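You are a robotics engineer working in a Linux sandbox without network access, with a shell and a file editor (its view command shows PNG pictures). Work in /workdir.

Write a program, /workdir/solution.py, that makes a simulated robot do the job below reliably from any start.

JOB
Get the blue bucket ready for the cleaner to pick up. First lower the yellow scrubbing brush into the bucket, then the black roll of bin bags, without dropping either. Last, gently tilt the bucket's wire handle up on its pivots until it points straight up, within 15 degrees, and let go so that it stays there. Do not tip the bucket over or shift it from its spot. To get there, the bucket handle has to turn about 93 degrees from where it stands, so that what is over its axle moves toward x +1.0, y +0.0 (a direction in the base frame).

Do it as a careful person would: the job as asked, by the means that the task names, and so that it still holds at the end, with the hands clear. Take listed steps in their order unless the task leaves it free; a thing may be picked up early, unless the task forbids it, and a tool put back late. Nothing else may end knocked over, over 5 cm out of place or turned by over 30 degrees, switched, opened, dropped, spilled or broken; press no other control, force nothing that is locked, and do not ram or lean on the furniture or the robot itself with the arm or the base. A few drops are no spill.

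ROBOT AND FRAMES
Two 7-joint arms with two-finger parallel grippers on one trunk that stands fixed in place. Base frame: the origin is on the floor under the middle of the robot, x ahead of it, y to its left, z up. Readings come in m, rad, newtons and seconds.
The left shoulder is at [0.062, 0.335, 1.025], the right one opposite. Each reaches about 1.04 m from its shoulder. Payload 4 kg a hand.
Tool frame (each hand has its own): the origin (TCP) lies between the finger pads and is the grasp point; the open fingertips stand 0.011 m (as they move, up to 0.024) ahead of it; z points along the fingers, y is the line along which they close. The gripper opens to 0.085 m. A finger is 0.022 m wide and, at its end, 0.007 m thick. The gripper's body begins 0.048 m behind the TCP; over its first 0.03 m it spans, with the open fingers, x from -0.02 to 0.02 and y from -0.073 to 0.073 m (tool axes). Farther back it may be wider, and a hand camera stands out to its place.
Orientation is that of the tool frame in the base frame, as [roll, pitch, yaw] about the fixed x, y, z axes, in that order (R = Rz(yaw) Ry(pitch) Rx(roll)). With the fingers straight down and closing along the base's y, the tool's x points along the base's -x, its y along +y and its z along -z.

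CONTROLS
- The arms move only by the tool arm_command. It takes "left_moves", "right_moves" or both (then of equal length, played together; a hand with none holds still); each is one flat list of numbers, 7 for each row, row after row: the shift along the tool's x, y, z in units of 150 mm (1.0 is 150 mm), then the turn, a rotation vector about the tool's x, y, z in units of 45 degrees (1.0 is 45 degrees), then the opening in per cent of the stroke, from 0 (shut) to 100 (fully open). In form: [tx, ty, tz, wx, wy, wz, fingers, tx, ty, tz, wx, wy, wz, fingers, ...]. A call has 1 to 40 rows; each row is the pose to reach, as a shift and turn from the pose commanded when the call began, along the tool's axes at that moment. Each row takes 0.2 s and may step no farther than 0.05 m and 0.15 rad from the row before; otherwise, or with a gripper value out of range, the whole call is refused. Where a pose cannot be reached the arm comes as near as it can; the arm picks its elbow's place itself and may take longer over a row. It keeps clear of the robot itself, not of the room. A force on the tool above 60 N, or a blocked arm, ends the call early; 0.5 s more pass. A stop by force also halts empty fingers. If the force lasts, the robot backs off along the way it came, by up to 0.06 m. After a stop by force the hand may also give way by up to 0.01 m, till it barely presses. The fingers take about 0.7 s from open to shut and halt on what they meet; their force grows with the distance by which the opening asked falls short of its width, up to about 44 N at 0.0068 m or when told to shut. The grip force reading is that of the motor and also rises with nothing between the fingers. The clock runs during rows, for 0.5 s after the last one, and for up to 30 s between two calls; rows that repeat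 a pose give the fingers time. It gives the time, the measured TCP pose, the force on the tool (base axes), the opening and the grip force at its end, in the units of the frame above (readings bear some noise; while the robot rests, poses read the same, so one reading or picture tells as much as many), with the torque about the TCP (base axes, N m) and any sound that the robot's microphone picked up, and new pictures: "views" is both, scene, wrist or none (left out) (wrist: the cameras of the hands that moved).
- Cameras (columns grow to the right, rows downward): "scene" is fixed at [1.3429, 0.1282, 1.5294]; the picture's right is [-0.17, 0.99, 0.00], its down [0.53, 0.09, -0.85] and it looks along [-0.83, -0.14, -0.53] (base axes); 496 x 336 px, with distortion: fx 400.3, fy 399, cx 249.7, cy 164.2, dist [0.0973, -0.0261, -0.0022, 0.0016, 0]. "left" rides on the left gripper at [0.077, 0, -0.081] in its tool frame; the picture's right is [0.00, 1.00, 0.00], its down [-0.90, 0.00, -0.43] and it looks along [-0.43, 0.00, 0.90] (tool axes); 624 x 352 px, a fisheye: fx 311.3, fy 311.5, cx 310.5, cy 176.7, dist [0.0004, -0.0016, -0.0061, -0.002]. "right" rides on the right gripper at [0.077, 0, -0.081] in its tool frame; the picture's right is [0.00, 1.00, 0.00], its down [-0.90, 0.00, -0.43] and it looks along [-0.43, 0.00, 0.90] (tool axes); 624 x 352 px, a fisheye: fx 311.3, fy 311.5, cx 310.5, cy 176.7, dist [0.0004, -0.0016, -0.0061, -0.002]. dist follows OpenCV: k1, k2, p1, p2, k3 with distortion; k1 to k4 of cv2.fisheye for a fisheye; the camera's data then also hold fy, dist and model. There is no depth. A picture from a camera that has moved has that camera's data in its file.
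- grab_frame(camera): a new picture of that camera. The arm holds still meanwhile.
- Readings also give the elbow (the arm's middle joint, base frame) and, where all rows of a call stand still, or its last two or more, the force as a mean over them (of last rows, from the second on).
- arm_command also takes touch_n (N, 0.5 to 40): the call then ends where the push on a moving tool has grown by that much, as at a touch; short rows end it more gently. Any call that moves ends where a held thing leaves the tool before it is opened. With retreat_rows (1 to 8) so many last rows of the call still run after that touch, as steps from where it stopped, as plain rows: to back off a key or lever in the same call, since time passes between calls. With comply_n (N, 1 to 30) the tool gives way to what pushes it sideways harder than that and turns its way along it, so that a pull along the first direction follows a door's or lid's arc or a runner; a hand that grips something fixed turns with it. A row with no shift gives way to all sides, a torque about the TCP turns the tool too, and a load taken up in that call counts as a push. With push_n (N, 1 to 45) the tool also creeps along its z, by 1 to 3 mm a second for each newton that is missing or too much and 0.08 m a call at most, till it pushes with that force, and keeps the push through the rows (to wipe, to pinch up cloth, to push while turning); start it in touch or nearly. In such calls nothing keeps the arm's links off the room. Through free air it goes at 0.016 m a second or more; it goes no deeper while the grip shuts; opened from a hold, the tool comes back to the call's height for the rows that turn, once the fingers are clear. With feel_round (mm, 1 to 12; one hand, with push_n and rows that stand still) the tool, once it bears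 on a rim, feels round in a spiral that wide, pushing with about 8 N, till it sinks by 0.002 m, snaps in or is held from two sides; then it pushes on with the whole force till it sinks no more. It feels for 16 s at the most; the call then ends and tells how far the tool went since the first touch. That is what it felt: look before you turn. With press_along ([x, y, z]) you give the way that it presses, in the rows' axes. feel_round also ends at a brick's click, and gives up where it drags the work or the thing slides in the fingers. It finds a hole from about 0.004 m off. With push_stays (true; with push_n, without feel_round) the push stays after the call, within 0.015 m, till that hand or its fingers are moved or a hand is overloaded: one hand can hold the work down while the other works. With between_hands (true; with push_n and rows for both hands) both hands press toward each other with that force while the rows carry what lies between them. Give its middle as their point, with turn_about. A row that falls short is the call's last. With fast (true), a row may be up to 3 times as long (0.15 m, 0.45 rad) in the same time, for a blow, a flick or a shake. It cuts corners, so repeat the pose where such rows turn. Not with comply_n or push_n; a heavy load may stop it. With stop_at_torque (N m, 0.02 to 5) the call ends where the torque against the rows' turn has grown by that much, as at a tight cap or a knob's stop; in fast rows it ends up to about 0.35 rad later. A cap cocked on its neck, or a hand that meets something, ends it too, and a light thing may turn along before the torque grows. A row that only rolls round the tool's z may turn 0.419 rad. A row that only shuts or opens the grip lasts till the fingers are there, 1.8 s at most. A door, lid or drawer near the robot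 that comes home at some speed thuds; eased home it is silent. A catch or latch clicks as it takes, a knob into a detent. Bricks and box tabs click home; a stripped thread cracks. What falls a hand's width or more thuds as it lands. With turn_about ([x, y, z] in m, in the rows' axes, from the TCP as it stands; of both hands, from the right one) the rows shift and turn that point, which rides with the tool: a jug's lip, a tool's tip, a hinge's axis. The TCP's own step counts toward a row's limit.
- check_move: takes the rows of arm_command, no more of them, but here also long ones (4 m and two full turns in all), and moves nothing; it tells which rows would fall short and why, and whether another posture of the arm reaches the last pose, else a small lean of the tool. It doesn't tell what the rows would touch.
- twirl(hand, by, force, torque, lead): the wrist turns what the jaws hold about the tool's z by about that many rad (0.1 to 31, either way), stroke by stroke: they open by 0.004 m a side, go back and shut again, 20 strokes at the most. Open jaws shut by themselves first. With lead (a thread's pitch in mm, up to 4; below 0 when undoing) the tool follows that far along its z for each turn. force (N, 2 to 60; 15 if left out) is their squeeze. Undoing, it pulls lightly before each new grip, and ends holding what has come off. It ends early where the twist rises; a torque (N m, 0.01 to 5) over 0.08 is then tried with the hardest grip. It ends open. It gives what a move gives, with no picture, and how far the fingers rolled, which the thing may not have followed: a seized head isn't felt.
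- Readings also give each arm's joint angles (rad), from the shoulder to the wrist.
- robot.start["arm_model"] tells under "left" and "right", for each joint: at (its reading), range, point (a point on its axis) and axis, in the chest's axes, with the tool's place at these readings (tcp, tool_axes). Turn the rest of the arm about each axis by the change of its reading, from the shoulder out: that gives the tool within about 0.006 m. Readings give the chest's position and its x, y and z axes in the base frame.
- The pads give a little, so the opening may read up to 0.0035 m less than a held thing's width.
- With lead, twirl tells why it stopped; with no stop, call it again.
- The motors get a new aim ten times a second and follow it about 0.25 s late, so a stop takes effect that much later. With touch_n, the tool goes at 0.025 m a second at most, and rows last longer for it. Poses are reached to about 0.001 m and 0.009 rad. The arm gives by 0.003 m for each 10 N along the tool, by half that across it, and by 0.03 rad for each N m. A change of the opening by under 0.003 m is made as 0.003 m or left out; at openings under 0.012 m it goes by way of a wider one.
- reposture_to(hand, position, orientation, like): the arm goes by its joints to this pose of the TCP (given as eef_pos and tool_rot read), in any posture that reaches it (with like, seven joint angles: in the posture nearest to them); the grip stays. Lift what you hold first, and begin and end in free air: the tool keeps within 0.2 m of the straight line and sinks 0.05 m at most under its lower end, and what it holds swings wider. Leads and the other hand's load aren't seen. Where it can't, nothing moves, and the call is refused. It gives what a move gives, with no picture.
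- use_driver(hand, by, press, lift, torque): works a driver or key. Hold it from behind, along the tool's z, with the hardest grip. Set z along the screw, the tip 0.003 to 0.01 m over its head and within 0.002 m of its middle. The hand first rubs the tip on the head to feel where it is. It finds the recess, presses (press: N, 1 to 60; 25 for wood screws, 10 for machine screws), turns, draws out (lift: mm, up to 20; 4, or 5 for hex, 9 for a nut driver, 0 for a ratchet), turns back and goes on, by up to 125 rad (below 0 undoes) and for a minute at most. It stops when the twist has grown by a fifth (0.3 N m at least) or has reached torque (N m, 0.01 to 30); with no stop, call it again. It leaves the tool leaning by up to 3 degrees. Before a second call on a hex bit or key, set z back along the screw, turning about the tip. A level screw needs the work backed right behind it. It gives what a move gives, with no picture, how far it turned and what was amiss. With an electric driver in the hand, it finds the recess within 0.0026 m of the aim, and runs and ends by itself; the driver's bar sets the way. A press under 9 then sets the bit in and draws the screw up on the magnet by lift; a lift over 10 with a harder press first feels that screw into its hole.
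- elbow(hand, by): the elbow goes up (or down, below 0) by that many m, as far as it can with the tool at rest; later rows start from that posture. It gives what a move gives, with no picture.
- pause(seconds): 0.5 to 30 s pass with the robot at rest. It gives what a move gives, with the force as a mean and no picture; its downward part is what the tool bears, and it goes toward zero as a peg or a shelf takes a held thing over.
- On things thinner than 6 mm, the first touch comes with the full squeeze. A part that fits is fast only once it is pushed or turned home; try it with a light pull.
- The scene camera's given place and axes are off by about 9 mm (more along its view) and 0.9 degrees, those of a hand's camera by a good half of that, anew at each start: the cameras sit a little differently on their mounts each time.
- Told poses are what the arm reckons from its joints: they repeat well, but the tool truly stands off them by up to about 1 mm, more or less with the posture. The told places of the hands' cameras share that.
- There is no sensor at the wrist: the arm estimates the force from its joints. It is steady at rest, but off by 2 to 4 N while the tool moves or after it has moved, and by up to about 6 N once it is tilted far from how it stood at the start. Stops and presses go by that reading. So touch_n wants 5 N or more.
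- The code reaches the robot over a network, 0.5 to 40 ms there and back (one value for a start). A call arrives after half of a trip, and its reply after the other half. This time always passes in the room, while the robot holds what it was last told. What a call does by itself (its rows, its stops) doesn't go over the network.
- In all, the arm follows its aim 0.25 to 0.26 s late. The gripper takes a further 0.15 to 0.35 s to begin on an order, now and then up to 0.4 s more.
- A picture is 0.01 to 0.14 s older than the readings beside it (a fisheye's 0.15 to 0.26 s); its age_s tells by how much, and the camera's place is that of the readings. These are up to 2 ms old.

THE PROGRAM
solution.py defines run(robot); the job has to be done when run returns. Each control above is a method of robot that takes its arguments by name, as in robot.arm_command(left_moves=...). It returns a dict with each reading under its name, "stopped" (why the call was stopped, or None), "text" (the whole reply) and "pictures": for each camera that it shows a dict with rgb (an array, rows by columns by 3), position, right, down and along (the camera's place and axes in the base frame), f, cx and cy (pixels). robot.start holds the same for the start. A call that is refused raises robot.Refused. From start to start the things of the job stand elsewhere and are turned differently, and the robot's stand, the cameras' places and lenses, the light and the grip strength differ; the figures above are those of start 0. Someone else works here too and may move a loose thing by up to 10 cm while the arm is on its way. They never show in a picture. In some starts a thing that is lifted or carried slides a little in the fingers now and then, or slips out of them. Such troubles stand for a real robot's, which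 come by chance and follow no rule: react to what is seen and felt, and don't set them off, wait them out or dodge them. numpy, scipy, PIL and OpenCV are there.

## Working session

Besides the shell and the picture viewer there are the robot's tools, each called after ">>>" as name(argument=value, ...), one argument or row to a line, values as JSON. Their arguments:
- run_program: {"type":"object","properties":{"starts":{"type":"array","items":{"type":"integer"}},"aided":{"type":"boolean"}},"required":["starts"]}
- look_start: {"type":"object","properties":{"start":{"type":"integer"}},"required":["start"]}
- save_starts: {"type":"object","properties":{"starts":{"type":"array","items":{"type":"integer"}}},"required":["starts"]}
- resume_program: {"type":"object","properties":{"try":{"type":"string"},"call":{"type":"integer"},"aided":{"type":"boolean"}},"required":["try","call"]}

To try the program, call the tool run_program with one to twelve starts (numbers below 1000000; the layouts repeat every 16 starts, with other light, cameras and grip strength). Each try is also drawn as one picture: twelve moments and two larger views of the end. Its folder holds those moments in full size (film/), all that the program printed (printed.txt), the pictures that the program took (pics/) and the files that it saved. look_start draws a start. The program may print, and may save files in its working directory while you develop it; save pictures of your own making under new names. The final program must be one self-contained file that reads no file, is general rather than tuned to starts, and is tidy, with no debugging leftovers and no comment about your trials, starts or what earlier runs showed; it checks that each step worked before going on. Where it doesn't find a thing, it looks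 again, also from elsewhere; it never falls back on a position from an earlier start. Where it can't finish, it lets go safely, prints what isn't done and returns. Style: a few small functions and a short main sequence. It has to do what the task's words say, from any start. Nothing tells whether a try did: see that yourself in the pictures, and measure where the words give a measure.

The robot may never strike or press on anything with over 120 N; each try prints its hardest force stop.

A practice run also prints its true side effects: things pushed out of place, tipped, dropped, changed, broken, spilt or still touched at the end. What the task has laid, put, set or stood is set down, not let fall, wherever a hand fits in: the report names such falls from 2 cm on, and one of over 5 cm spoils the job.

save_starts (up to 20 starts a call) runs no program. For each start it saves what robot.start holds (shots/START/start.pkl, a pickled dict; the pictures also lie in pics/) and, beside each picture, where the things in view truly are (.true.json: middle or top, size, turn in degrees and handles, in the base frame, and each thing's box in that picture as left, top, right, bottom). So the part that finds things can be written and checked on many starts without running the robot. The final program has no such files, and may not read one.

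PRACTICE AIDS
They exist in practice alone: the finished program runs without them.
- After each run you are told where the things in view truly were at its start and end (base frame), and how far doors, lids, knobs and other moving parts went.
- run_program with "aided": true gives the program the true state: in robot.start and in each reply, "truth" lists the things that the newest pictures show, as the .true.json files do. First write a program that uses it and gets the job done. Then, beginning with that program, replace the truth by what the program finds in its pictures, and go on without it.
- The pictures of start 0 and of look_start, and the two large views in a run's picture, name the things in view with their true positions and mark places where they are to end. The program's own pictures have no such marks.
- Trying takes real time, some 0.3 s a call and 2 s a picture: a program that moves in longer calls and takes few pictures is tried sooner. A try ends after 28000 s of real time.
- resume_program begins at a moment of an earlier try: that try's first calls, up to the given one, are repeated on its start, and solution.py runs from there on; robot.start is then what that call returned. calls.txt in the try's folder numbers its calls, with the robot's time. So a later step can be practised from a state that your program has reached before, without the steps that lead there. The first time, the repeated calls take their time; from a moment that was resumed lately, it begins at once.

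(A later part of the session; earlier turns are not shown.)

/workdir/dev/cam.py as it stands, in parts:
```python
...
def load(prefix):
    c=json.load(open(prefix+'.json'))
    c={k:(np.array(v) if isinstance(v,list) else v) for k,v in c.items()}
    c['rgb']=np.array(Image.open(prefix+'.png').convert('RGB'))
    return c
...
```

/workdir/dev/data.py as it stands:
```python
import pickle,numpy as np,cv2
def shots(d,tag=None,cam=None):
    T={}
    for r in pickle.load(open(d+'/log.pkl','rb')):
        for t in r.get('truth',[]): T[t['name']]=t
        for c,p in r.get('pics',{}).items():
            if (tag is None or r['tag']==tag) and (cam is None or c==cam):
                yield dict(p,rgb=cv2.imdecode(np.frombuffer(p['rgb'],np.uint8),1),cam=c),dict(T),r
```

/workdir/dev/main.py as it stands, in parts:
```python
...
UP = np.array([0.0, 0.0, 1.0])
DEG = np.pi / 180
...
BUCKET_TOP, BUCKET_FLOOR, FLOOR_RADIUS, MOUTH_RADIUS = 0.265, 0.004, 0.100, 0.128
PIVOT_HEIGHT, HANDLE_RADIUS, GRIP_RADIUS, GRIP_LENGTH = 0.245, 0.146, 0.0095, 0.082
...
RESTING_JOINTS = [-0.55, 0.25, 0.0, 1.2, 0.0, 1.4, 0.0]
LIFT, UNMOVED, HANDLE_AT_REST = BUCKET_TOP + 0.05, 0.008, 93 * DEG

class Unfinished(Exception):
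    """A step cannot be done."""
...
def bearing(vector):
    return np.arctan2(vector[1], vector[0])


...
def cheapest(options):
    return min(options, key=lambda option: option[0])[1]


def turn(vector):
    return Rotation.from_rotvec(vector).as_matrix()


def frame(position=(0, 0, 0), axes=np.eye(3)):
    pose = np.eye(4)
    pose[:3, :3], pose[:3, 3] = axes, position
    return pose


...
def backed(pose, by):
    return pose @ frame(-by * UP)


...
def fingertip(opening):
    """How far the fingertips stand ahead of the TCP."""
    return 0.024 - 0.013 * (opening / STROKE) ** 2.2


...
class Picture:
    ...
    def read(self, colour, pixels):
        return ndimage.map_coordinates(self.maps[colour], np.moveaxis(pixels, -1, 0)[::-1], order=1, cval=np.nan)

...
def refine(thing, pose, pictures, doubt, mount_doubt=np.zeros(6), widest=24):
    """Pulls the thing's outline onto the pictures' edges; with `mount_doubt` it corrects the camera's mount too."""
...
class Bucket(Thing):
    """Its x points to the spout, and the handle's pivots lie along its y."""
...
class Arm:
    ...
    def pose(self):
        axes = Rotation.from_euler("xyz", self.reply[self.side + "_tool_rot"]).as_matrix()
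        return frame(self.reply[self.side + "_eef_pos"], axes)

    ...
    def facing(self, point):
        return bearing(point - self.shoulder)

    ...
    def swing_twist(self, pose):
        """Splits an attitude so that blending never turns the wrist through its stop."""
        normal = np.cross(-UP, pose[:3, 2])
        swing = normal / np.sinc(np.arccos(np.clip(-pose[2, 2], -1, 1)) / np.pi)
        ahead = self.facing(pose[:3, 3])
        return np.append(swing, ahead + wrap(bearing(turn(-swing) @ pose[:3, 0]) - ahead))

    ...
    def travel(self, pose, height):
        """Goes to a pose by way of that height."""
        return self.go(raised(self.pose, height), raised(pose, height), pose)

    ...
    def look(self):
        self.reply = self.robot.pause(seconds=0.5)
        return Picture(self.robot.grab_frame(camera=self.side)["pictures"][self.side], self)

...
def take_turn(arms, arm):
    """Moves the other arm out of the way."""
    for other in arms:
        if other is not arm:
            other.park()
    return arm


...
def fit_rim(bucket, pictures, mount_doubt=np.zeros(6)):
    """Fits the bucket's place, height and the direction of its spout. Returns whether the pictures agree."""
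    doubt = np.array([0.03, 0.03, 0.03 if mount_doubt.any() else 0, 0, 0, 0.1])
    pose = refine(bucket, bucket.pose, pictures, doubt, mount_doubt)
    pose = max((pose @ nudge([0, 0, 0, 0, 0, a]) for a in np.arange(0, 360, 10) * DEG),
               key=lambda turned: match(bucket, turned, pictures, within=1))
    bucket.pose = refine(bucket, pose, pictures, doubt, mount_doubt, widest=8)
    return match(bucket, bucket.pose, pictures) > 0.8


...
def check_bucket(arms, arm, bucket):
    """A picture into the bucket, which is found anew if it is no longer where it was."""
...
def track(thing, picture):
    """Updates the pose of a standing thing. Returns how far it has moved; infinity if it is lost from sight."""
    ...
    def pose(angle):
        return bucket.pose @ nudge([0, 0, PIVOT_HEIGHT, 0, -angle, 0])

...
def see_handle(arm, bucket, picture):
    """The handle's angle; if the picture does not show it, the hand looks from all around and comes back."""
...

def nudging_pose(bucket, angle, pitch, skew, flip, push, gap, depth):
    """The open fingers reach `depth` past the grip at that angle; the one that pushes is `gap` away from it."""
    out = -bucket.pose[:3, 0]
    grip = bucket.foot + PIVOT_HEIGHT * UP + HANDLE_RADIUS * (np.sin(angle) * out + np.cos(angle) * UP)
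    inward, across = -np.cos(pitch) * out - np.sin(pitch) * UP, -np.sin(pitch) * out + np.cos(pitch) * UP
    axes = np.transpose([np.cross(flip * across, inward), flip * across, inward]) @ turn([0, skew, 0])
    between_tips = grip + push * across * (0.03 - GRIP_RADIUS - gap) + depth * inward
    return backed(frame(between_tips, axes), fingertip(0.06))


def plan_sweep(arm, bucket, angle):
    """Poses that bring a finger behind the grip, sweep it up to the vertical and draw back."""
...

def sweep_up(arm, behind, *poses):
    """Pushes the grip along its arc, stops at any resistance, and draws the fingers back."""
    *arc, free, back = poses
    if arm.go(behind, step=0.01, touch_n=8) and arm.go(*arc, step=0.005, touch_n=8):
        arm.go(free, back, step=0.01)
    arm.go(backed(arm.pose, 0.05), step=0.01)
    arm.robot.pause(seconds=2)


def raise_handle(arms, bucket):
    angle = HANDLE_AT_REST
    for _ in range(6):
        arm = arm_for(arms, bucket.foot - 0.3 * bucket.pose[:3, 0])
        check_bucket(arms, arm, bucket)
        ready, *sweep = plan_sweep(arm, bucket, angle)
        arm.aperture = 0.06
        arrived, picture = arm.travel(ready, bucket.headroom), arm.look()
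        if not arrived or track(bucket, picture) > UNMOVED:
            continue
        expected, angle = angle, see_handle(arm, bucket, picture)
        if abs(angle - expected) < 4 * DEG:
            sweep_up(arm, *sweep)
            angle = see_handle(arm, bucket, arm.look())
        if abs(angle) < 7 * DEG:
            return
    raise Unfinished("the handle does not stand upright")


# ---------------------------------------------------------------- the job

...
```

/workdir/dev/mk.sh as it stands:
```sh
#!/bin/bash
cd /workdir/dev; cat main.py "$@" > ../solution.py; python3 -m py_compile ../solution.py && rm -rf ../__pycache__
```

>>> run_program(
  starts=[48,49,50,56,58,53,59,62,54,51,57,60],
  aided=true,
)

```text
start 48: the program ran to its end; ended at 268 s after 136 calls; force stops 0; side effects: none; picture: runs/012_start48/film.png
truly, at the start (base frame, m): scrubbing brush middle [0.633, 0.334, 0.762], turned 141.0 degrees; bucket middle [0.72, 0.0, 0.852], turned -90.0 degrees; banded roll of bin bags middle [0.744, -0.293, 0.815], turned 52.0 degrees; bucket handle middle [0.587, 0.0, 0.958], turned to 93.0 degrees (shut 93.0, open -93.0)
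truly, at the end (base frame, m): scrubbing brush middle [0.708, -0.016, 0.766], turned 137.0 degrees; bucket middle [0.72, 0.0, 0.852], turned -90.0 degrees; banded roll of bin bags middle [0.76, 0.039, 0.819], turned 80.0 degrees; bucket handle middle [0.721, 0.0, 1.098], turned to -0.4 degrees (shut 93.0, open -93.0)
truly, parts that move: bucket handle turns from 93 (shut) to -93 (open) degrees: 93 at the start, -0.4 to 93 on the way, -0.4 at the end; stamp drawer slides from 0 (shut) to 380 (open) mm: 0 at the start, 0 to 0 on the way, 0 at the end; label drawer slides from 0 (shut) to 380 (open) mm: 0 at the start, 0 to 0 on the way, 0 at the end; punnet drawer slides from 0 (shut) to 380 (open) mm: 0 at the start, 0 to 0 on the way, 0 at the end; emergency stop slides from 0 (shut) to 7 (open) mm: 0 at the start, 0 to 0 on the way, 0 at the end; inspection light switch turns from 0 (shut) to 90 (open) degrees: 0 at the start, 0 to 0 on the way, 0 at the end; tare key slides from 0 (shut) to 2 (open) mm: -0 at the start, -0 to -0 on the way, -0 at the end; scale power key slides from 0 (shut) to 2 (open) mm: -0 at the start, -0 to -0 on the way, -0 at the end
inject 0 a
Done: brush and roll are in the bucket, and its handle stands upright.

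start 49: the program ran to its end; ended at 238 s after 118 calls; force stops 0; side effects: none; picture: runs/012_start49/film.png
truly, at the start (base frame, m): scrubbing brush middle [0.603, 0.409, 0.762], turned -3.0 degrees; bucket middle [0.67, -0.05, 0.852], turned -90.0 degrees; banded roll of bin bags middle [0.69, -0.495, 0.815], turned 46.0 degrees; bucket handle middle [0.537, -0.05, 0.958], turned to 93.0 degrees (shut 93.0, open -93.0)
truly, at the end (base frame, m): scrubbing brush middle [0.656, -0.061, 0.766], turned -49.0 degrees; bucket middle [0.67, -0.05, 0.852], turned -90.0 degrees; banded roll of bin bags middle [0.712, -0.014, 0.819], turned 88.0 degrees; bucket handle middle [0.671, -0.05, 1.098], turned to -0.6 degrees (shut 93.0, open -93.0)
truly, parts that move: bucket handle turns from 93 (shut) to -93 (open) degrees: 93 at the start, -0.6 to 93 on the way, -0.6 at the end; stamp drawer slides from 0 (shut) to 380 (open) mm: 0 at the start, 0 to 0 on the way, 0 at the end; label drawer slides from 0 (shut) to 380 (open) mm: 0 at the start, 0 to 0 on the way, 0 at the end; print button slides from 0 (shut) to 3 (open) mm: -0 at the start, -0 to -0 on the way, -0 at the end; punnet drawer slides from 0 (shut) to 380 (open) mm: 0 at the start, 0 to 0 on the way, 0 at the end; emergency stop slides from 0 (shut) to 7 (open) mm: 0 at the start, 0 to 0 on the way, 0 at the end; inspection light switch turns from 0 (shut) to 90 (open) degrees: 0 at the start, 0 to 0 on the way, 0 at the end; tare key slides from 0 (shut) to 2 (open) mm: -0 at the start, -0 to -0 on the way, -0 at the end
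inject 1 a
Done: brush and roll are in the bucket, and its handle stands upright.

start 50: the program ran to its end; ended at 251 s after 122 calls; force stops 0; side effects: none; picture: runs/012_start50/film.png
truly, at the start (base frame, m): scrubbing brush middle [0.638, 0.387, 0.762], turned -128.0 degrees; bucket middle [0.623, -0.015, 0.852], turned 179.0 degrees; banded roll of bin bags middle [0.642, -0.448, 0.815], turned 34.0 degrees; bucket handle middle [0.625, 0.118, 0.958], turned to 93.0 degrees (shut 93.0, open -93.0)
truly, at the end (base frame, m): scrubbing brush middle [0.607, -0.028, 0.766], turned 133.0 degrees; bucket middle [0.623, -0.015, 0.852], turned 179.0 degrees; banded roll of bin bags middle [0.664, 0.023, 0.819], turned 75.0 degrees; bucket handle middle [0.623, -0.018, 1.098], turned to -1.2 degrees (shut 93.0, open -93.0)
truly, parts that move: bucket handle turns from 93 (shut) to -93 (open) degrees: 93 at the start, -1.2 to 93 on the way, -1.2 at the end; print button slides from 0 (shut) to 3 (open) mm: -0 at the start, -0 to -0 on the way, -0 at the end; stamp drawer slides from 0 (shut) to 380 (open) mm: 0 at the start, 0 to 0 on the way, 0 at the end; label drawer slides from 0 (shut) to 380 (open) mm: 0 at the start, 0 to 0 on the way, 0 at the end; start button slides from 0 (shut) to 3 (open) mm: -0 at the start, -0 to -0 on the way, -0 at the end; stop button slides from 0 (shut) to 3 (open) mm: -0 at the start, -0 to -0 on the way, -0 at the end; punnet drawer slides from 0 (shut) to 380 (open) mm: 0 at the start, 0 to 0 on the way, 0 at the end; tare key slides from 0 (shut) to 2 (open) mm: -0 at the start, -0 to -0 on the way, -0 at the end
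inject 2 a
Done: brush and roll are in the bucket, and its handle stands upright.

start 56: the program ran to its end; ended at 247 s after 120 calls; force stops 0; side effects: none; picture: runs/012_start56/film.png
truly, at the start (base frame, m): scrubbing brush middle [0.623, 0.442, 0.762], turned 69.0 degrees; bucket middle [0.67, 0.0, 0.852], turned -90.0 degrees; banded roll of bin bags middle [0.559, -0.435, 0.815], turned -150.0 degrees; bucket handle middle [0.537, 0.0, 0.958], turned to 93.0 degrees (shut 93.0, open -93.0)
truly, at the end (base frame, m): scrubbing brush middle [0.655, -0.016, 0.766], turned -49.0 degrees; bucket middle [0.67, 0.0, 0.852], turned -90.0 degrees; banded roll of bin bags middle [0.712, 0.042, 0.819], turned -108.0 degrees; bucket handle middle [0.672, 0.0, 1.098], turned to -0.9 degrees (shut 93.0, open -93.0)
truly, parts that move: bucket handle turns from 93 (shut) to -93 (open) degrees: 93 at the start, -0.9 to 93 on the way, -0.9 at the end; stamp drawer slides from 0 (shut) to 380 (open) mm: 0 at the start, 0 to 0 on the way, 0 at the end; label drawer slides from 0 (shut) to 380 (open) mm: 0 at the start, 0 to 0 on the way, 0 at the end; print button slides from 0 (shut) to 3 (open) mm: -0 at the start, -0 to -0 on the way, -0 at the end; punnet drawer slides from 0 (shut) to 380 (open) mm: 0 at the start, 0 to 0 on the way, 0 at the end; emergency stop slides from 0 (shut) to 7 (open) mm: 0 at the start, 0 to 0 on the way, 0 at the end; inspection light switch turns from 0 (shut) to 90 (open) degrees: 0 at the start, 0 to 0 on the way, 0 at the end; tare key slides from 0 (shut) to 2 (open) mm: -0 at the start, -0 to -0 on the way, -0 at the end
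inject 8 a
Done: brush and roll are in the bucket, and its handle stands upright.

start 58: the program ran to its end; ended at 220 s after 109 calls; force stops 0; side effects: none; picture: runs/012_start58/film.png
truly, at the start (base frame, m): scrubbing brush middle [0.759, 0.483, 0.762], turned 73.0 degrees; bucket middle [0.72, 0.0, 0.852], turned -90.0 degrees; banded roll of bin bags middle [0.724, -0.404, 0.815], turned 5.0 degrees; bucket handle middle [0.587, 0.0, 0.958], turned to 93.0 degrees (shut 93.0, open -93.0)
truly, at the end (base frame, m): scrubbing brush middle [0.705, -0.013, 0.766], turned -48.0 degrees; bucket middle [0.72, 0.0, 0.852], turned -90.0 degrees; banded roll of bin bags middle [0.761, 0.04, 0.819], turned 43.0 degrees; bucket handle middle [0.721, 0.0, 1.098], turned to -0.3 degrees (shut 93.0, open -93.0)
truly, parts that move: bucket handle turns from 93 (shut) to -93 (open) degrees: 93 at the start, -0.3 to 93 on the way, -0.3 at the end; print button slides from 0 (shut) to 3 (open) mm: -0 at the start, -0 to -0 on the way, -0 at the end; label drawer slides from 0 (shut) to 380 (open) mm: 0 at the start, 0 to 0 on the way, 0 at the end; stamp drawer slides from 0 (shut) to 380 (open) mm: 0 at the start, 0 to 0 on the way, 0 at the end; start button slides from 0 (shut) to 3 (open) mm: -0 at the start, -0 to -0 on the way, -0 at the end; stop button slides from 0 (shut) to 3 (open) mm: -0 at the start, -0 to -0 on the way, -0 at the end; printer lid turns from 0 (shut) to 100 (open) degrees: -0 at the start, -0 to -0 on the way, -0 at the end; punnet drawer slides from 0 (shut) to 380 (open) mm: 0 at the start, 0 to 0 on the way, 0 at the end
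inject 10 a
Done: brush and roll are in the bucket, and its handle stands upright.

start 53: the program ran to its end; ended at 329 s after 168 calls; force stops 0; side effects: none; picture: runs/012_start53/film.png
truly, at the start (base frame, m): scrubbing brush middle [0.627, 0.343, 0.762], turned 12.0 degrees; bucket middle [0.681, 0.035, 0.852], turned -172.0 degrees; banded roll of bin bags middle [0.783, -0.242, 0.815], turned 149.0 degrees; bucket handle middle [0.663, 0.166, 0.958], turned to 93.0 degrees (shut 93.0, open -93.0)
truly, at the end (base frame, m): scrubbing brush middle [0.668, 0.021, 0.766], turned -42.0 degrees; bucket middle [0.681, 0.035, 0.852], turned -172.0 degrees; banded roll of bin bags middle [0.717, 0.076, 0.819], turned 175.0 degrees; bucket handle middle [0.681, 0.034, 1.098], turned to -0.5 degrees (shut 93.0, open -93.0)
truly, parts that move: bucket handle turns from 93 (shut) to -93 (open) degrees: 93 at the start, -0.5 to 93 on the way, -0.5 at the end; stamp drawer slides from 0 (shut) to 380 (open) mm: 0 at the start, 0 to 0 on the way, 0 at the end; label drawer slides from 0 (shut) to 380 (open) mm: 0 at the start, 0 to 0 on the way, 0 at the end; punnet drawer slides from 0 (shut) to 380 (open) mm: 0 at the start, 0 to 0 on the way, 0 at the end; tare key slides from 0 (shut) to 2 (open) mm: -0 at the start, -0 to -0 on the way, -0 at the end; scale power key slides from 0 (shut) to 2 (open) mm: -0 at the start, -0 to -0 on the way, -0 at the end; emergency stop slides from 0 (shut) to 7 (open) mm: 0 at the start, 0 to 0 on the way, 0 at the end; inspection light switch turns from 0 (shut) to 90 (open) degrees: 0 at the start, 0 to 0 on the way, 0 at the end
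inject 5 a
Done: brush and roll are in the bucket, and its handle stands upright.

start 59: the program ran to its end; ended at 234 s after 117 calls; force stops 0; side effects: none; picture: runs/012_start59/film.png
truly, at the start (base frame, m): scrubbing brush middle [0.737, 0.45, 0.762], turned 51.0 degrees; bucket middle [0.7, 0.03, 0.852], turned 174.0 degrees; banded roll of bin bags middle [0.767, -0.335, 0.815], turned -107.0 degrees; bucket handle middle [0.713, 0.162, 0.958], turned to 93.0 degrees (shut 93.0, open -93.0)
truly, at the end (base frame, m): scrubbing brush middle [0.686, 0.015, 0.766], turned -44.0 degrees; bucket middle [0.7, 0.03, 0.852], turned 174.0 degrees; banded roll of bin bags middle [0.736, 0.071, 0.819], turned -74.0 degrees; bucket handle middle [0.713, 0.162, 0.958], turned to 93.0 degrees (shut 93.0, open -93.0)
truly, parts that move: bucket handle turns from 93 (shut) to -93 (open) degrees: 93 at the start, 93 to 93 on the way, 93 at the end; print button slides from 0 (shut) to 3 (open) mm: -0 at the start, -0 to -0 on the way, -0 at the end; stamp drawer slides from 0 (shut) to 380 (open) mm: 0 at the start, 0 to 0 on the way, 0 at the end; label drawer slides from 0 (shut) to 380 (open) mm: 0 at the start, 0 to 0 on the way, 0 at the end; start button slides from 0 (shut) to 3 (open) mm: -0 at the start, -0 to -0 on the way, -0 at the end; stop button slides from 0 (shut) to 3 (open) mm: -0 at the start, -0 to -0 on the way, -0 at the end; punnet drawer slides from 0 (shut) to 380 (open) mm: 0 at the start, 0 to 0 on the way, 0 at the end; tare key slides from 0 (shut) to 2 (open) mm: -0 at the start, -0 to -0 on the way, -0 at the end
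inject 11 a
Not done: stand the handle up (the handle is out of reach).

start 62: the program ran to its end; ended at 277 s after 133 calls; force stops 0; side effects: none; picture: runs/012_start62/film.png
truly, at the start (base frame, m): scrubbing brush middle [0.625, 0.355, 0.762], turned 147.0 degrees; bucket middle [0.695, 0.081, 0.852], turned -85.0 degrees; banded roll of bin bags middle [0.746, -0.305, 0.815], turned 131.0 degrees; bucket handle middle [0.563, 0.068, 0.958], turned to 93.0 degrees (shut 93.0, open -93.0)
truly, at the end (base frame, m): scrubbing brush middle [0.684, 0.064, 0.766], turned 141.0 degrees; bucket middle [0.695, 0.081, 0.852], turned -84.0 degrees; banded roll of bin bags middle [0.732, 0.125, 0.819], turned 166.0 degrees; bucket handle middle [0.697, 0.081, 1.098], turned to -0.6 degrees (shut 93.0, open -93.0)
truly, parts that move: bucket handle turns from 93 (shut) to -93 (open) degrees: 93 at the start, -0.6 to 93 on the way, -0.6 at the end; stamp drawer slides from 0 (shut) to 380 (open) mm: 0 at the start, 0 to 0 on the way, 0 at the end; punnet drawer slides from 0 (shut) to 380 (open) mm: 0 at the start, 0 to 0 on the way, 0 at the end; tare key slides from 0 (shut) to 2 (open) mm: -0 at the start, -0 to -0 on the way, -0 at the end; scale power key slides from 0 (shut) to 2 (open) mm: -0 at the start, -0 to -0 on the way, -0 at the end; inspection light switch turns from 0 (shut) to 90 (open) degrees: 0 at the start, 0 to 0 on the way, 0 at the end; emergency stop slides from 0 (shut) to 7 (open) mm: 0 at the start, 0 to 0 on the way, 0 at the end; count reset button slides from 0 (shut) to 3 (open) mm: -0 at the start, -0 to -0 on the way, -0 at the end
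inject 14 a
Done: brush and roll are in the bucket, and its handle stands upright.

start 54: the program ran to its end; ended at 263 s after 130 calls; force stops 0; side effects: none; picture: runs/012_start54/film.png
truly, at the start (base frame, m): scrubbing brush middle [0.615, 0.291, 0.762], turned -162.0 degrees; bucket middle [0.67, 0.05, 0.852], turned -90.0 degrees; banded roll of bin bags middle [0.709, -0.448, 0.815], turned 176.0 degrees; bucket handle middle [0.537, 0.05, 0.958], turned to 93.0 degrees (shut 93.0, open -93.0)
truly, at the end (base frame, m): scrubbing brush middle [0.661, 0.035, 0.766], turned 139.0 degrees; bucket middle [0.67, 0.05, 0.852], turned -90.0 degrees; banded roll of bin bags middle [0.705, 0.091, 0.819], turned -140.0 degrees; bucket handle middle [0.67, 0.05, 1.098], turned to -0.0 degrees (shut 93.0, open -93.0)
truly, parts that move: bucket handle turns from 93 (shut) to -93 (open) degrees: 93 at the start, -0 to 93 on the way, -0 at the end; stamp drawer slides from 0 (shut) to 380 (open) mm: 0 at the start, 0 to 0 on the way, 0 at the end; punnet drawer slides from 0 (shut) to 380 (open) mm: 0 at the start, 0 to 0 on the way, 0 at the end; emergency stop slides from 0 (shut) to 7 (open) mm: 0 at the start, 0 to 0 on the way, 0 at the end; inspection light switch turns from 0 (shut) to 90 (open) degrees: 0 at the start, 0 to 0 on the way, 0 at the end; tare key slides from 0 (shut) to 2 (open) mm: -0 at the start, -0 to -0 on the way, -0 at the end; scale power key slides from 0 (shut) to 2 (open) mm: -0 at the start, -0 to -0 on the way, -0 at the end; cloth drawer slides from 0 (shut) to 380 (open) mm: 0 at the start, 0 to 0 on the way, 0 at the end
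inject 6 a
The brush slipped out of the fingers.
Done: brush and roll are in the bucket, and its handle stands upright.

start 51: the program ran to its end; ended at 278 s after 142 calls; force stops 0; side effects: none; picture: runs/012_start51/film.png
truly, at the start (base frame, m): scrubbing brush middle [0.731, 0.413, 0.762], turned -168.0 degrees; bucket middle [0.72, 0.05, 0.852], turned -90.0 degrees; banded roll of bin bags middle [0.689, -0.154, 0.815], turned -3.0 degrees; bucket handle middle [0.587, 0.05, 0.958], turned to 93.0 degrees (shut 93.0, open -93.0)
truly, at the end (base frame, m): scrubbing brush middle [0.711, 0.036, 0.766], turned 139.0 degrees; bucket middle [0.72, 0.05, 0.852], turned -90.0 degrees; banded roll of bin bags middle [0.756, 0.092, 0.819], turned -6.0 degrees; bucket handle middle [0.721, 0.05, 1.098], turned to -0.3 degrees (shut 93.0, open -93.0)
truly, parts that move: bucket handle turns from 93 (shut) to -93 (open) degrees: 93 at the start, -0.3 to 93 on the way, -0.3 at the end; stamp drawer slides from 0 (shut) to 380 (open) mm: 0 at the start, 0 to 0 on the way, 0 at the end; print button slides from 0 (shut) to 3 (open) mm: -0 at the start, -0 to -0 on the way, -0 at the end; stop button slides from 0 (shut) to 3 (open) mm: -0 at the start, -0 to -0 on the way, -0 at the end; start button slides from 0 (shut) to 3 (open) mm: -0 at the start, -0 to -0 on the way, -0 at the end; label drawer slides from 0 (shut) to 380 (open) mm: 0 at the start, 0 to 0 on the way, 0 at the end; jog button slides from 0 (shut) to 3 (open) mm: -0 at the start, -0 to -0 on the way, -0 at the end; punnet drawer slides from 0 (shut) to 380 (open) mm: 0 at the start, 0 to 0 on the way, 0 at the end
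inject 3 a
The roll of bin bags slipped out of the fingers.
Done: brush and roll are in the bucket, and its handle stands upright.

start 57: the program ran to its end; ended at 281 s after 134 calls; force stops 0; side effects: none; picture: runs/012_start57/film.png
truly, at the start (base frame, m): scrubbing brush middle [0.751, 0.401, 0.762], turned 52.0 degrees; bucket middle [0.759, -0.037, 0.852], turned 179.0 degrees; banded roll of bin bags middle [0.802, -0.504, 0.815], turned -81.0 degrees; bucket handle middle [0.762, 0.096, 0.958], turned to 93.0 degrees (shut 93.0, open -93.0)
truly, at the end (base frame, m): scrubbing brush middle [0.745, -0.052, 0.766], turned -49.0 degrees; bucket middle [0.759, -0.037, 0.852], turned 179.0 degrees; banded roll of bin bags middle [0.801, 0.002, 0.819], turned -40.0 degrees; bucket handle middle [0.762, 0.095, 0.958], turned to 93.0 degrees (shut 93.0, open -93.0)
truly, parts that move: bucket handle turns from 93 (shut) to -93 (open) degrees: 93 at the start, 48.4 to 93 on the way, 93 at the end; print button slides from 0 (shut) to 3 (open) mm: -0 at the start, -0 to -0 on the way, -0 at the end; stamp drawer slides from 0 (shut) to 380 (open) mm: 0 at the start, 0 to 0 on the way, 0 at the end; label drawer slides from 0 (shut) to 380 (open) mm: 0 at the start, 0 to 0 on the way, 0 at the end; start button slides from 0 (shut) to 3 (open) mm: -0 at the start, -0 to -0 on the way, -0 at the end; punnet drawer slides from 0 (shut) to 380 (open) mm: 0 at the start, 0 to 0 on the way, 0 at the end; emergency stop slides from 0 (shut) to 7 (open) mm: 0 at the start, 0 to 0 on the way, 0 at the end; scale power key slides from 0 (shut) to 2 (open) mm: -0 at the start, -0 to -0 on the way, -0 at the end
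inject 9 a
Not done: stand the handle up (the handle is out of reach).

start 60: the program ran to its end; ended at 288 s after 149 calls; force stops 0; side effects: none; picture: runs/012_start60/film.png
truly, at the start (base frame, m): scrubbing brush middle [0.617, 0.281, 0.762], turned -27.0 degrees; bucket middle [0.627, -0.149, 0.852], turned 0.0 degrees; banded roll of bin bags middle [0.692, -0.381, 0.815], turned -178.0 degrees; bucket handle middle [0.626, -0.282, 0.958], turned to 93.0 degrees (shut 93.0, open -93.0)
truly, at the end (base frame, m): scrubbing brush middle [0.613, -0.16, 0.766], turned -57.0 degrees; bucket middle [0.627, -0.149, 0.852], turned 0.0 degrees; banded roll of bin bags middle [0.672, -0.12, 0.819], turned 156.0 degrees; bucket handle middle [0.627, -0.147, 1.098], turned to -0.7 degrees (shut 93.0, open -93.0)
truly, parts that move: bucket handle turns from 93 (shut) to -93 (open) degrees: 93 at the start, -0.7 to 93 on the way, -0.7 at the end; stamp drawer slides from 0 (shut) to 380 (open) mm: 0 at the start, 0 to 0 on the way, 0 at the end; label drawer slides from 0 (shut) to 380 (open) mm: 0 at the start, 0 to 0 on the way, 0 at the end; punnet drawer slides from 0 (shut) to 380 (open) mm: 0 at the start, 0 to 0 on the way, 0 at the end; tare key slides from 0 (shut) to 2 (open) mm: -0 at the start, -0 to -0 on the way, -0 at the end; scale power key slides from 0 (shut) to 2 (open) mm: -0 at the start, -0 to -0 on the way, -0 at the end; emergency stop slides from 0 (shut) to 7 (open) mm: 0 at the start, 0 to 0 on the way, 0 at the end
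inject 12 True
inject 12 False
Done: brush and roll are in the bucket, and its handle stands upright.
```

```bash
cd /workdir; tail -22 runs/012_start57/log.txt | cut -c1-190; echo; grep -n "INJECT" -A12 runs/012_start53/log.txt | cut -c1-170; echo; grep -n "INJECT" -A6 runs/012_start50/log.txt runs/012_start56/log.txt -h | cut -c1-230;  grep -n "INJECT" -A8 runs/012_start48/log.txt -h | cut -c1-170
```

```text
l raise_handle t 232.1 n 29 p [0.763 0.056 1.075] err [ 0 -1  0] op 0.0604 F [-3.4, 1.1, 0.3] q [-0.1, 0.9, -0.6, 0.8, -0.2, 1.1, -0.2]   
l raise_handle t 233.3 n 3 p [0.763 0.057 1.074] err [0 0 0] op 0.0604 F [-2.7, 0.7, 2.1] q [-0.1, 0.9, -0.6, 0.8, -0.2, 1.1, -0.2]   
l raise_handle t 235.4 n 8 p [0.75 0.09 1.11] err [0 1 0] op 0.0604 F [-2.3, -0.2, 1.7] q [-0.1, 0.8, -0.6, 0.8, -0.2, 1.2, -0.2]   
   picture 26 left raise_handle
   handle 90.0 true 93.0
l check_bucket t 241.9 n 11 p [ 0.708 -0.029  1.156] err [0 0 0] op 0.0604 F [-0.8, -0.1, -0.5] q [0.6, 0.8, -0.2, 0.5, 0.4, 1.4, -0.6]   
   picture 27 left check_bucket
l raise_handle t 248.0 n 18 p [0.752 0.173 1.032] err [0 1 0] op 0.0604 F [-3.5, -0.4, 2.5] q [-0.3, 1.1, -0.7, 0.5, -0.3, 1.5, -0.1]   
   picture 28 left raise_handle
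   track bucket moved 0.0009 q 0.7 [ 0.758 -0.039  0.722] yaw -88 err [-0.8 -1.6  2.3] true yaw 179.0 tilt 0
   handle 94.0 true 93.0
l check_bucket t 253.3 n 17 p [ 0.708 -0.03   1.156] err [0 0 0] op 0.0604 F [0.5, 0.4, -0.8] q [0.6, 0.8, -0.2, 0.5, 0.4, 1.4, -0.6]   
   picture 29 left check_bucket
l raise_handle t 259.6 n 19 p [0.763 0.174 1.021] err [-1  1  0] op 0.0604 F [-4.6, -0.1, 3.0] q [-0.3, 1.2, -0.7, 0.5, -0.3, 1.5, -0.0]   
   picture 30 left raise_handle
   track bucket moved 0.2137 q 0.58 [ 0.759 -0.037  0.722] yaw 0 err [ 0.  -0.5  2.3] true yaw 179.0 tilt 0
l park t 266.8 n 26 p [0.493 0.599 1.177] err [0 0 2] op 0.0604 F [0.4, -0.8, -0.4] q [-0.8, 0.3, -0.4, 1.2, 0.1, 1.4, -0.1]   
   parked left 268.6 [0.493 0.599 1.175] [-0.55  0.26  0.01  1.19 -0.01  1.4   0.01] 
r check_bucket t 273.3 n 20 p [ 0.718 -0.039  1.159] err [-1  1  0] op 0.0848 F [-0.4, -0.3, 0.3] q [0.5, 0.8, -0.2, 0.5, 0.4, 1.5, -0.5]   
   picture 31 right check_bucket
r park t 279.7 n 21 p [ 0.496 -0.6    1.175] err [ 3 -2  0] op 0.0848 F [0.4, 0.6, 0.3] q [-0.5, 0.3, 0.0, 1.2, -0.0, 1.4, 0.0]   
   parked right 280.5 [ 0.493 -0.599  1.175] [-0.53  0.25  0.04  1.2  -0.02  1.39  0.03] 

76:   INJECT 5 a
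77-r carry:roll  t 147.7 n 16 p [ 0.81  -0.342  1.197] err [1 1 1] op 0.0521 F [0.5, 0.4, -4.0] q [-0.1, 0.8, -0.1, 0.4, 0.0, 1.4, 0.1]   
78-r lower_in:roll  t 152.1 n 16 p [ 0.719 -0.034  1.198] err [-1  0 -2] op 0.0521 F [-0.4, 0.4, -4.0] q [0.3, 0.7, -0.2, 0.5, 0.1, 1.4, 0.2]   
79-   picture 20 right lower_in:roll 
80-   track bucket moved inf q 0.05 [ 0.711 -0.045  0.721] yaw -81 err [ 29.8 -80.3   1.3] true yaw -172.0 tilt 0
81-r carry:roll  t 160.2 n 28 p [ 0.783 -0.242  0.923] err [-2  1  1] op 0.0521 F [0.8, 0.3, -2.8] q [0.1, 0.8, -0.1, 1.3, 0.1, 0.6, -0.1]   
82-r set_down:roll  t 164.4 n 19 p [ 0.784 -0.244  0.882] err [ 0 -1  8] op 0.0521 F [0.3, 0.4, -1.4] q [0.1, 0.8, -0.1, 1.3, 0.1, 0.5, -0.1] stopped in row 18 (right han
83-r set_down:roll  t 166.4 n 5 p [ 0.784 -0.244  0.882] err [0 0 0] op 0.0693 F [0.6, 0.4, -1.5] q [0.1, 0.8, -0.1, 1.3, 0.1, 0.5, -0.1]   
84-r carry:roll  t 169.3 n 5 p [ 0.784 -0.243  0.881] err [ 0  1 -1] op 0.0853 F [0.6, -0.1, -1.4] q [0.1, 0.8, -0.1, 1.3, 0.1, 0.5, -0.1]   
85-r carry:roll  t 172.0 n 11 p [ 0.817 -0.337  1.172] err [-1 -2 -1] op 0.0853 F [2.1, -0.2, -0.5] q [-0.1, 0.8, -0.1, 0.5, 0.0, 1.3, 0.1]   
86-r check_bucket t 174.9 n 12 p [ 0.677 -0.044  1.161] err [1 1 1] op 0.0853 F [0.3, -0.3, -0.7] q [0.5, 0.7, -0.0, 0.6, 0.2, 1.4, -0.5]   
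87-   picture 21 right check_bucket
88-   picture 22 scene find:bucke

44:   INJECT 2 a
45-l pick_up:brush t 96.3 n 11 p [0.658 0.367 0.83 ] err [-7 -6 29] op 0.0441 F [-0.2, -0.1, 2.1] q [0.1, 0.7, 0.1, 1.6, 0.3, 0.6, -1.1] stopped in row 8 (left hand): the force on the tool changed by as much as was asked; the comm
46-l pick_up:brush t 97.8 n 5 p [0.645 0.359 0.867] err [-2  0  0] op 0.0441 F [0.4, 0.7, -0.5] q [0.1, 0.7, 0.1, 1.6, 0.3, 0.6, -1.1]   
47-l pick_up:brush t 99.9 n 8 p [0.632 0.386 1.039] err [0 1 0] op 0.0441 F [-0.9, 1.0, -0.4] q [0.0, 0.4, 0.0, 1.4, 0.2, 1.1, -1.0]   
48-l pick_up:brush t 102.6 n 11 p [0.654 0.364 1.038] err [ 0 -1  0] op 0.0441 F [0.0, 0.5, 1.4] q [0.1, 0.5, 0.0, 1.3, 0.2, 1.1, -1.0]   
49-l pick_up:brush t 104.5 n 7 p [0.653 0.365 0.873] err [-1  0 -1] op 0.0441 F [-0.1, 0.8, 1.5] q [0.1, 0.7, 0.1, 1.6, 0.3, 0.7, -1.1]   
50-   picture 13 left pick_up:brush
--
44:   INJECT 8 a
45-l pick_up:brush t 98.5 n 12 p [0.581 0.45  0.811] err [-2 -2 11] op 0.0441 F [0.3, -2.8, 0.8] q [0.0, 0.7, 0.2, 1.9, 0.3, 0.3, -1.4] stopped in row 12 (left hand): the force on the tool changed by as much as was asked; the comm
46-l pick_up:brush t 100.0 n 5 p [0.569 0.44  0.849] err [-1  0  1] op 0.0441 F [-0.2, -3.6, -0.3] q [0.0, 0.6, 0.2, 1.9, 0.3, 0.4, -1.3]   
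47-l pick_up:brush t 102.3 n 9 p [0.612 0.427 1.038] err [ 1  0 -1] op 0.0441 F [0.3, -0.6, -0.3] q [0.0, 0.4, 0.1, 1.4, 0.2, 1.0, -1.2]   
48-l pick_up:brush t 105.0 n 11 p [0.573 0.442 1.038] err [1 0 0] op 0.0441 F [2.0, -1.4, 1.9] q [-0.0, 0.3, 0.1, 1.6, 0.2, 0.9, -1.2]   
49-l pick_up:brush t 107.0 n 7 p [0.572 0.443 0.873] err [0 1 0] op 0.0441 F [0.9, -2.1, 2.4] q [0.0, 0.5, 0.2, 1.9, 0.3, 0.5, -1.3]   
50-   picture 13 left pick_up:brush
67:   INJECT 0 a
68-r pick_up:roll  t 132.4 n 5 p [ 0.685 -0.547  1.178] err [0 0 0] op 0.0852 F [-0.8, 0.8, -0.7] q [-0.5, 0.6, -0.1, 0.7, -0.1, 1.4, 0.4]   
69-r pick_up:roll  t 134.7 n 9 p [ 0.662 -0.365  1.116] err [0 0 1] op 0.0852 F [0.4, 0.6, 0.8] q [-0.1, 0.3, -0.1, 1.4, 0.0, 0.9, -0.0]   
70-r pick_up:roll  t 136.6 n 7 p [ 0.663 -0.365  0.951] err [0 0 0] op 0.0852 F [-0.3, -0.1, 2.5] q [-0.1, 0.5, -0.1, 1.7, 0.1, 0.4, -0.0]   
71-   picture 18 right pick_up:roll 
72-   track roll of bin bags moved 0.0949 q 0.86 [ 0.744 -0.294  0.721] yaw 0 err [-0.1 -0.7  0.8] true yaw 52.0 tilt 0
73-r pick_up:roll  t 139.9 n 7 p [ 0.663 -0.365  1.116] err [1 0 0] op 0.0852 F [-0.6, 0.2, -1.0] q [-0.1, 0.3, -0.1, 1.4, 0.0, 0.9, -0.0]   
74-r pick_up:roll  t 142.0 n 8 p [ 0.724 -0.299  1.115] err [-1  0  0] op 0.0852 F [0.9, -0.1, -0.2] q [-0.0, 0.5, -0.1, 1.1, 0.1, 1.0, -0.0]   
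75-r pick_up:roll  t 143.9 n 7 p [ 0.726 -0.295  0.951] err [1 0 1] op 0.0852 F [-0.1, 0.9, 1.7] q [-0.0, 0.6, -0.1, 1.5, 0.1, 0.5, -0.1]   
```

```bash
cd /workdir/dev; cat > t9.py <<'E'
from off import *
st=pickle.load(open('/workdir/shots/0/start.pkl','rb'))
class R: start=st
arms=[Arm(R,'left'),Arm(R,'right')]
def ok(x,y,yaw,angle=93):
    b=Bucket(); b.pose=frame([x,y,0.72],turn(yaw*DEG*UP))
    p=b.foot-0.3*b.pose[:3,0]; arm=min(arms,key=lambda a:np.linalg.norm(p-a.shoulder))
    try: plan_sweep(arm,b,angle*DEG); return '#'
    except Unfinished: return '.'
if __name__=='__main__':
    from multiprocessing import Pool
    xs=np.arange(0.6,0.87,0.02); yaws=(0,-30,-60,-80,-90,-100,-110); ys=(-0.15,-0.05,0.05,0.15)
    with Pool(8) as p: r=p.starmap(ok,[(x,y,w) for w in yaws for y in ys for x in xs])
    r=np.array(r).reshape(len(yaws),len(ys),-1)
    print('x from',xs[0],'to',xs[-1],'y',ys)
    for w,a in zip(yaws,r): print(w,*[''.join(l) for l in a])
E
nproc; time python3 t9.py
```

```text
2
x from 0.6 to 0.8600000000000002 y (-0.15, -0.05, 0.05, 0.15)
0 ############## ############## ############## ##############
-30 ############## ###########... ..############ ##############
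-60 ###########... ############## ############## ##############
-80 ############## ############## ############## ##############
-90 ############## ############## #############. ############..
-100 ##########.... ##########.... #########..... #######.......
-110 ######........ ######........ #####......... ###...........
real	2m13.844s
user	4m25.043s
sys	0m0.105s
```

```bash
cd /workdir/dev; python3 - <<'E'
s=open('main.py').read()
def rep(a,b,n=1):
    global s
    assert s.count(a)==n,(a,s.count(a)); s=s.replace(a,b)
rep('''    bucket.pose = refine(bucket, pose, pictures, doubt, mount_doubt, widest=8)
''','''    bucket.pose = refine(bucket, pose, pictures, doubt, mount_doubt, widest=8)
    bucket.turns = [bearing(bucket.pose[:3, 0])]
''')
a=s.index('def nudging_pose('); b=s.index('def sweep_up(')
s=s[:a]+'''def nudging_pose(bucket, side, angle, pitch, skew, flip, offset, depth):
    """The fingers, coming from that side, reach `depth` past the grip at that angle, `offset` off their middle."""
    out = -side * bucket.pose[:3, 0]
    grip = bucket.foot + PIVOT_HEIGHT * UP + HANDLE_RADIUS * (np.sin(angle) * out + np.cos(angle) * UP)
    inward, across = -np.cos(pitch) * out - np.sin(pitch) * UP, -np.sin(pitch) * out + np.cos(pitch) * UP
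    axes = np.transpose([np.cross(flip * across, inward), flip * across, inward]) @ turn([0, skew, 0])
    return backed(frame(grip + offset * across + depth * inward, axes), fingertip(NUDGING_APERTURE))


def sweep_poses(bucket, angle, flip, first_skew, last_skew, last_pitch):
    """Poses that bring one finger behind the grip, sweep it up to the vertical and draw back."""
    side = -1 if angle < -30 * DEG else 1
    start = side * angle

    def pose(at, gap=0.0, back=0.0):
        pitch = np.interp(at, [0, HANDLE_AT_REST], [last_pitch, 35 * DEG])
        skew = np.interp(at, [0, HANDLE_AT_REST], [last_skew, first_skew])
        offset = np.sign(start) * (NUDGING_APERTURE / 2 - GRIP_RADIUS - gap)
        depth = np.interp(at, [50 * DEG, 70 * DEG], [0.018, 0.008]) - back
        return nudging_pose(bucket, side, at, pitch, skew, flip, offset, depth)

    return [pose(start, 0.006, 0.08), pose(start, 0.006), *map(pose, np.linspace(start, 0, 16)),
            pose(0, 0.012), pose(0, 0.012, 0.05)]


def plan_sweep(arms, bucket, angle):
    """The arm and the poses of the squarest sweep that is in reach."""
    options, front = [], bucket.foot - 0.3 * np.sign(angle) * bucket.pose[:3, 0]
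    for flip, first_skew, last_skew, last_pitch in itertools.product(
            (1, -1), np.arange(-40, 41, 5) * DEG, np.arange(-50, 51, 10) * DEG, np.array([65, 55, 45]) * DEG):
        poses = sweep_poses(bucket, angle, flip, first_skew, last_skew, last_pitch)
        for arm in arms:
            if all(map(arm.reaches, poses[:-1])):
                twist = max(abs(arm.swing_twist(p)[3] - arm.facing(p[:3, 3])) for p in (poses[0], poses[-1]))
                cost = 3 * abs(first_skew) + 0.5 * abs(last_skew) - last_pitch + 0.5 * twist
                options.append((cost + 5 * np.linalg.norm(front - arm.shoulder), (arm, poses)))
    if not options:
        raise Unfinished("the handle is out of reach")
    return cheapest(options)


'''+s[b:]
a=s.index('def raise_handle('); b=s.index('# ---------------------------------------------------------------- the job')
s=s[:a]+'''def raise_handle(arms, bucket):
    angle = HANDLE_AT_REST
    for _ in range(6):
        arm, (ready, *sweep) = plan_sweep(arms, bucket, angle)
        arm.aperture = NUDGING_APERTURE
        arrived = take_turn(arms, arm).travel(ready, bucket.headroom)
        picture = arm.look()
        if arrived and track(bucket, picture) < UNMOVED:
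            expected, angle = angle, see_handle(arm, bucket, picture)
            if abs(angle - expected) < 4 * DEG:
                sweep_up(arm, *sweep)
                angle = see_handle(arm, bucket, arm.look())
            if abs(angle) < 7 * DEG:
                return
        check_bucket(arms, arm, bucket)
    raise Unfinished("the handle does not stand upright")


'''+s[b:]
rep("LIFT, UNMOVED, HANDLE_AT_REST = BUCKET_TOP + 0.05, 0.008, 93 * DEG","LIFT, UNMOVED, NUDGING_APERTURE, HANDLE_AT_REST = BUCKET_TOP + 0.05, 0.008, 0.06, 93 * DEG")
open('main.py','w').write(s)
E
cat > t9.py <<'E'
from off import *
st=pickle.load(open('/workdir/shots/0/start.pkl','rb'))
class R: start=st
arms=[Arm(R,'left'),Arm(R,'right')]
old={}; exec(open('main_010.py').read(),old); oarms=[old['Arm'](R,'left'),old['Arm'](R,'right')]
L=[(0.72,0,0),(0.67,-0.05,0),(0.623,-0.015,-91),(0.72,0.05,0),(0.672,0.026,98),(0.681,0.035,-82),(0.67,0.05,0),(0.67,0,0),(0.759,-0.037,-91),(0.7,0.03,-96),(0.627,-0.149,89),(0.74,-0.083,1),(0.695,0.081,6),(0.77,0,0),(0.76,0.05,-105),(0.80,0.1,-100),(0.72,0.05,-115),(0.83,-0.05,-30)]
for x,y,yaw in L:
    b=Bucket(); b.pose=frame([x,y,0.72],turn(yaw*DEG*UP)); t=time.time()
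    try: arm,poses=plan_sweep(arms,b,93*DEG); s=f'{arm.side} {poses[0][:3,3]} {poses[-1][:3,3]} {time.time()-t:.1f}s'
    except Unfinished: s='none'
    p=b.foot-0.3*b.pose[:3,0]; oa=min(oarms,key=lambda a:np.linalg.norm(p-a.shoulder))
    try: op=old['plan_sweep'](oa,b,93*DEG); s+=f' old {oa.side} diff {np.abs(np.array(op)-poses).max():.4f}'
    except Exception as e: s+=' old none'
    print(x,y,yaw,s)
E
python3 t9.py
```

```text
0.72 0 0 right [0.509 0.    1.021] [ 0.707 -0.003  1.16 ] 1.7s old right diff 0.0000
0.67 -0.05 0 right [ 0.459 -0.05   1.021] [ 0.657 -0.05   1.16 ] 1.7s old right diff 0.0000
0.623 -0.015 -91 left [0.627 0.196 1.021] [ 0.623 -0.002  1.16 ] 1.3s old left diff 0.0000
0.72 0.05 0 left [0.509 0.05  1.021] [0.707 0.053 1.16 ] 1.7s old left diff 0.0000
0.672 0.026 98 right [ 0.701 -0.183  1.021] [0.668 0.012 1.159] 1.2s old right diff 0.0000
0.681 0.035 -82 left [0.652 0.244 1.021] [0.676 0.048 1.16 ] 1.3s old left diff 0.0000
0.67 0.05 0 left [0.459 0.05  1.021] [0.657 0.05  1.16 ] 1.7s old left diff 0.0000
0.67 0 0 right [0.459 0.    1.021] [0.657 0.    1.16 ] 1.7s old right diff 0.0000
0.759 -0.037 -91 left [0.761 0.174 1.021] [ 0.75  -0.024  1.158] 1.2s old left diff 0.0000
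0.7 0.03 -96 left [0.721 0.24  1.021] [0.695 0.044 1.159] 1.2s old left diff 0.0000
0.627 -0.149 89 right [ 0.623 -0.36   1.021] [ 0.627 -0.162  1.16 ] 1.2s old right diff 0.0000
0.74 -0.083 1 right [ 0.529 -0.087  1.021] [ 0.727 -0.086  1.16 ] 1.7s old right diff 0.0000
0.695 0.081 6 left [0.485 0.059 1.021] [0.682 0.08  1.16 ] 1.6s old left diff 0.0000
0.77 0 0 right [0.559 0.    1.021] [ 0.748 -0.003  1.157] 1.6s old right diff 0.0000
0.76 0.05 -105 left [0.807 0.255 1.02 ] [0.755 0.064 1.158] 1.1s old none
0.8 0.1 -100 left [0.827 0.308 1.019] [0.793 0.114 1.158] 1.1s old none
0.72 0.05 -115 left [0.799 0.243 1.019] [0.72  0.064 1.159] 1.1s old none
0.83 -0.05 -30 right [0.647 0.056 1.021] [ 0.815 -0.052  1.158] 1.4s old none
```

```bash
cd /workdir/dev; cat > t10.py <<'E'
import pickle,glob,numpy as np
for d in sorted(glob.glob('/workdir/runs/00[89]_*')+glob.glob('/workdir/runs/01[0-9]_*')):
    try: L=pickle.load(open(d+'/log.pkl','rb'))
    except Exception: continue
    out=[]
    for r in L:
        if r['tag'].startswith('set_down') and r.get('options',{}).get('touch_n'):
            s=r['side']; out.append(f"{r[s+'_eef_pos'][2]-r['goal'][2,3]:.3f}/{r[s+'_opening']:.4f}{'' if r['stopped'] else '!'}")
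    print(d[14:],*out,end=' ; ')
E
python3 t10.py; grep -l "leaves\|left the\|slip" ../runs/*/log.txt ../runs/*/printed.txt ../runs/*/calls.txt 2>/dev/null; ./mk.sh wrap.py
```

```text
008_start0 0.005/0.0259 0.006/0.0514 ; 008_start2 0.007/0.0259 0.005/0.0511 ; 009_start10 0.007/0.0265 0.005/0.0515! ; 009_start11 0.006/0.0258 0.005/0.0520 ; 009_start13 0.007/0.0259 0.008/0.0516 0.008/0.0516 0.008/0.0516 0.008/0.0513 ; 009_start3 0.005/0.0256 ; 009_start4 0.007/0.0265 0.005/0.0520 ; 009_start5 0.006/0.0257 0.005/0.0520! ; 010_start1 0.008/0.0256 0.008/0.0516 ; 010_start12 0.008/0.0255 0.008/0.0515 ; 010_start13 0.008/0.0265 0.008/0.0516 ; 010_start15 0.008/0.0256 0.008/0.0516 ; 010_start3 0.008/0.0256 0.008/0.0515 ; 010_start8 0.008/0.0264 0.008/0.0516 ; 011_start35 0.009/0.0255 0.008/0.0520 ; 011_start36 0.008/0.0265 0.008/0.0520 ; 011_start38 0.009/0.0263 0.009/0.0514 ; 011_start39 0.008/0.0264 0.009/0.0520 ; 011_start40 0.008/0.0264 0.008/0.0516 ; 011_start41 0.008/0.0259 0.008/0.0515 ; 011_start46 0.008/0.0255 0.008/0.0515 ; 011_start47 0.007/0.0256 0.008/0.0517 ; 012_start48 0.009/0.0260 0.008/0.0516 ; 012_start49 0.008/0.0256 0.009/0.0515 ; 012_start50 0.008/0.0260 0.008/0.0512 ; 012_start51 0.008/0.0256 0.008/0.0516 ; 012_start53 0.008/0.0256 0.008/0.0521 0.008/0.0521 ; 012_start54 0.008/0.0255 0.008/0.0517 ; 012_start56 0.008/0.0265 0.008/0.0515 ; 012_start57 0.009/0.0264 0.008/0.0516 ; 012_start58 0.008/0.0262 0.008/0.0517 ; 012_start59 0.008/0.0261 0.008/0.0519 ; 012_start60 0.008/0.0257 0.008/0.0517 ; 012_start62 0.008/0.0256 0.008/0.0517 0.008/0.0517 ; ../runs/012_start51/printed.txt
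../runs/012_start54/printed.txt
```

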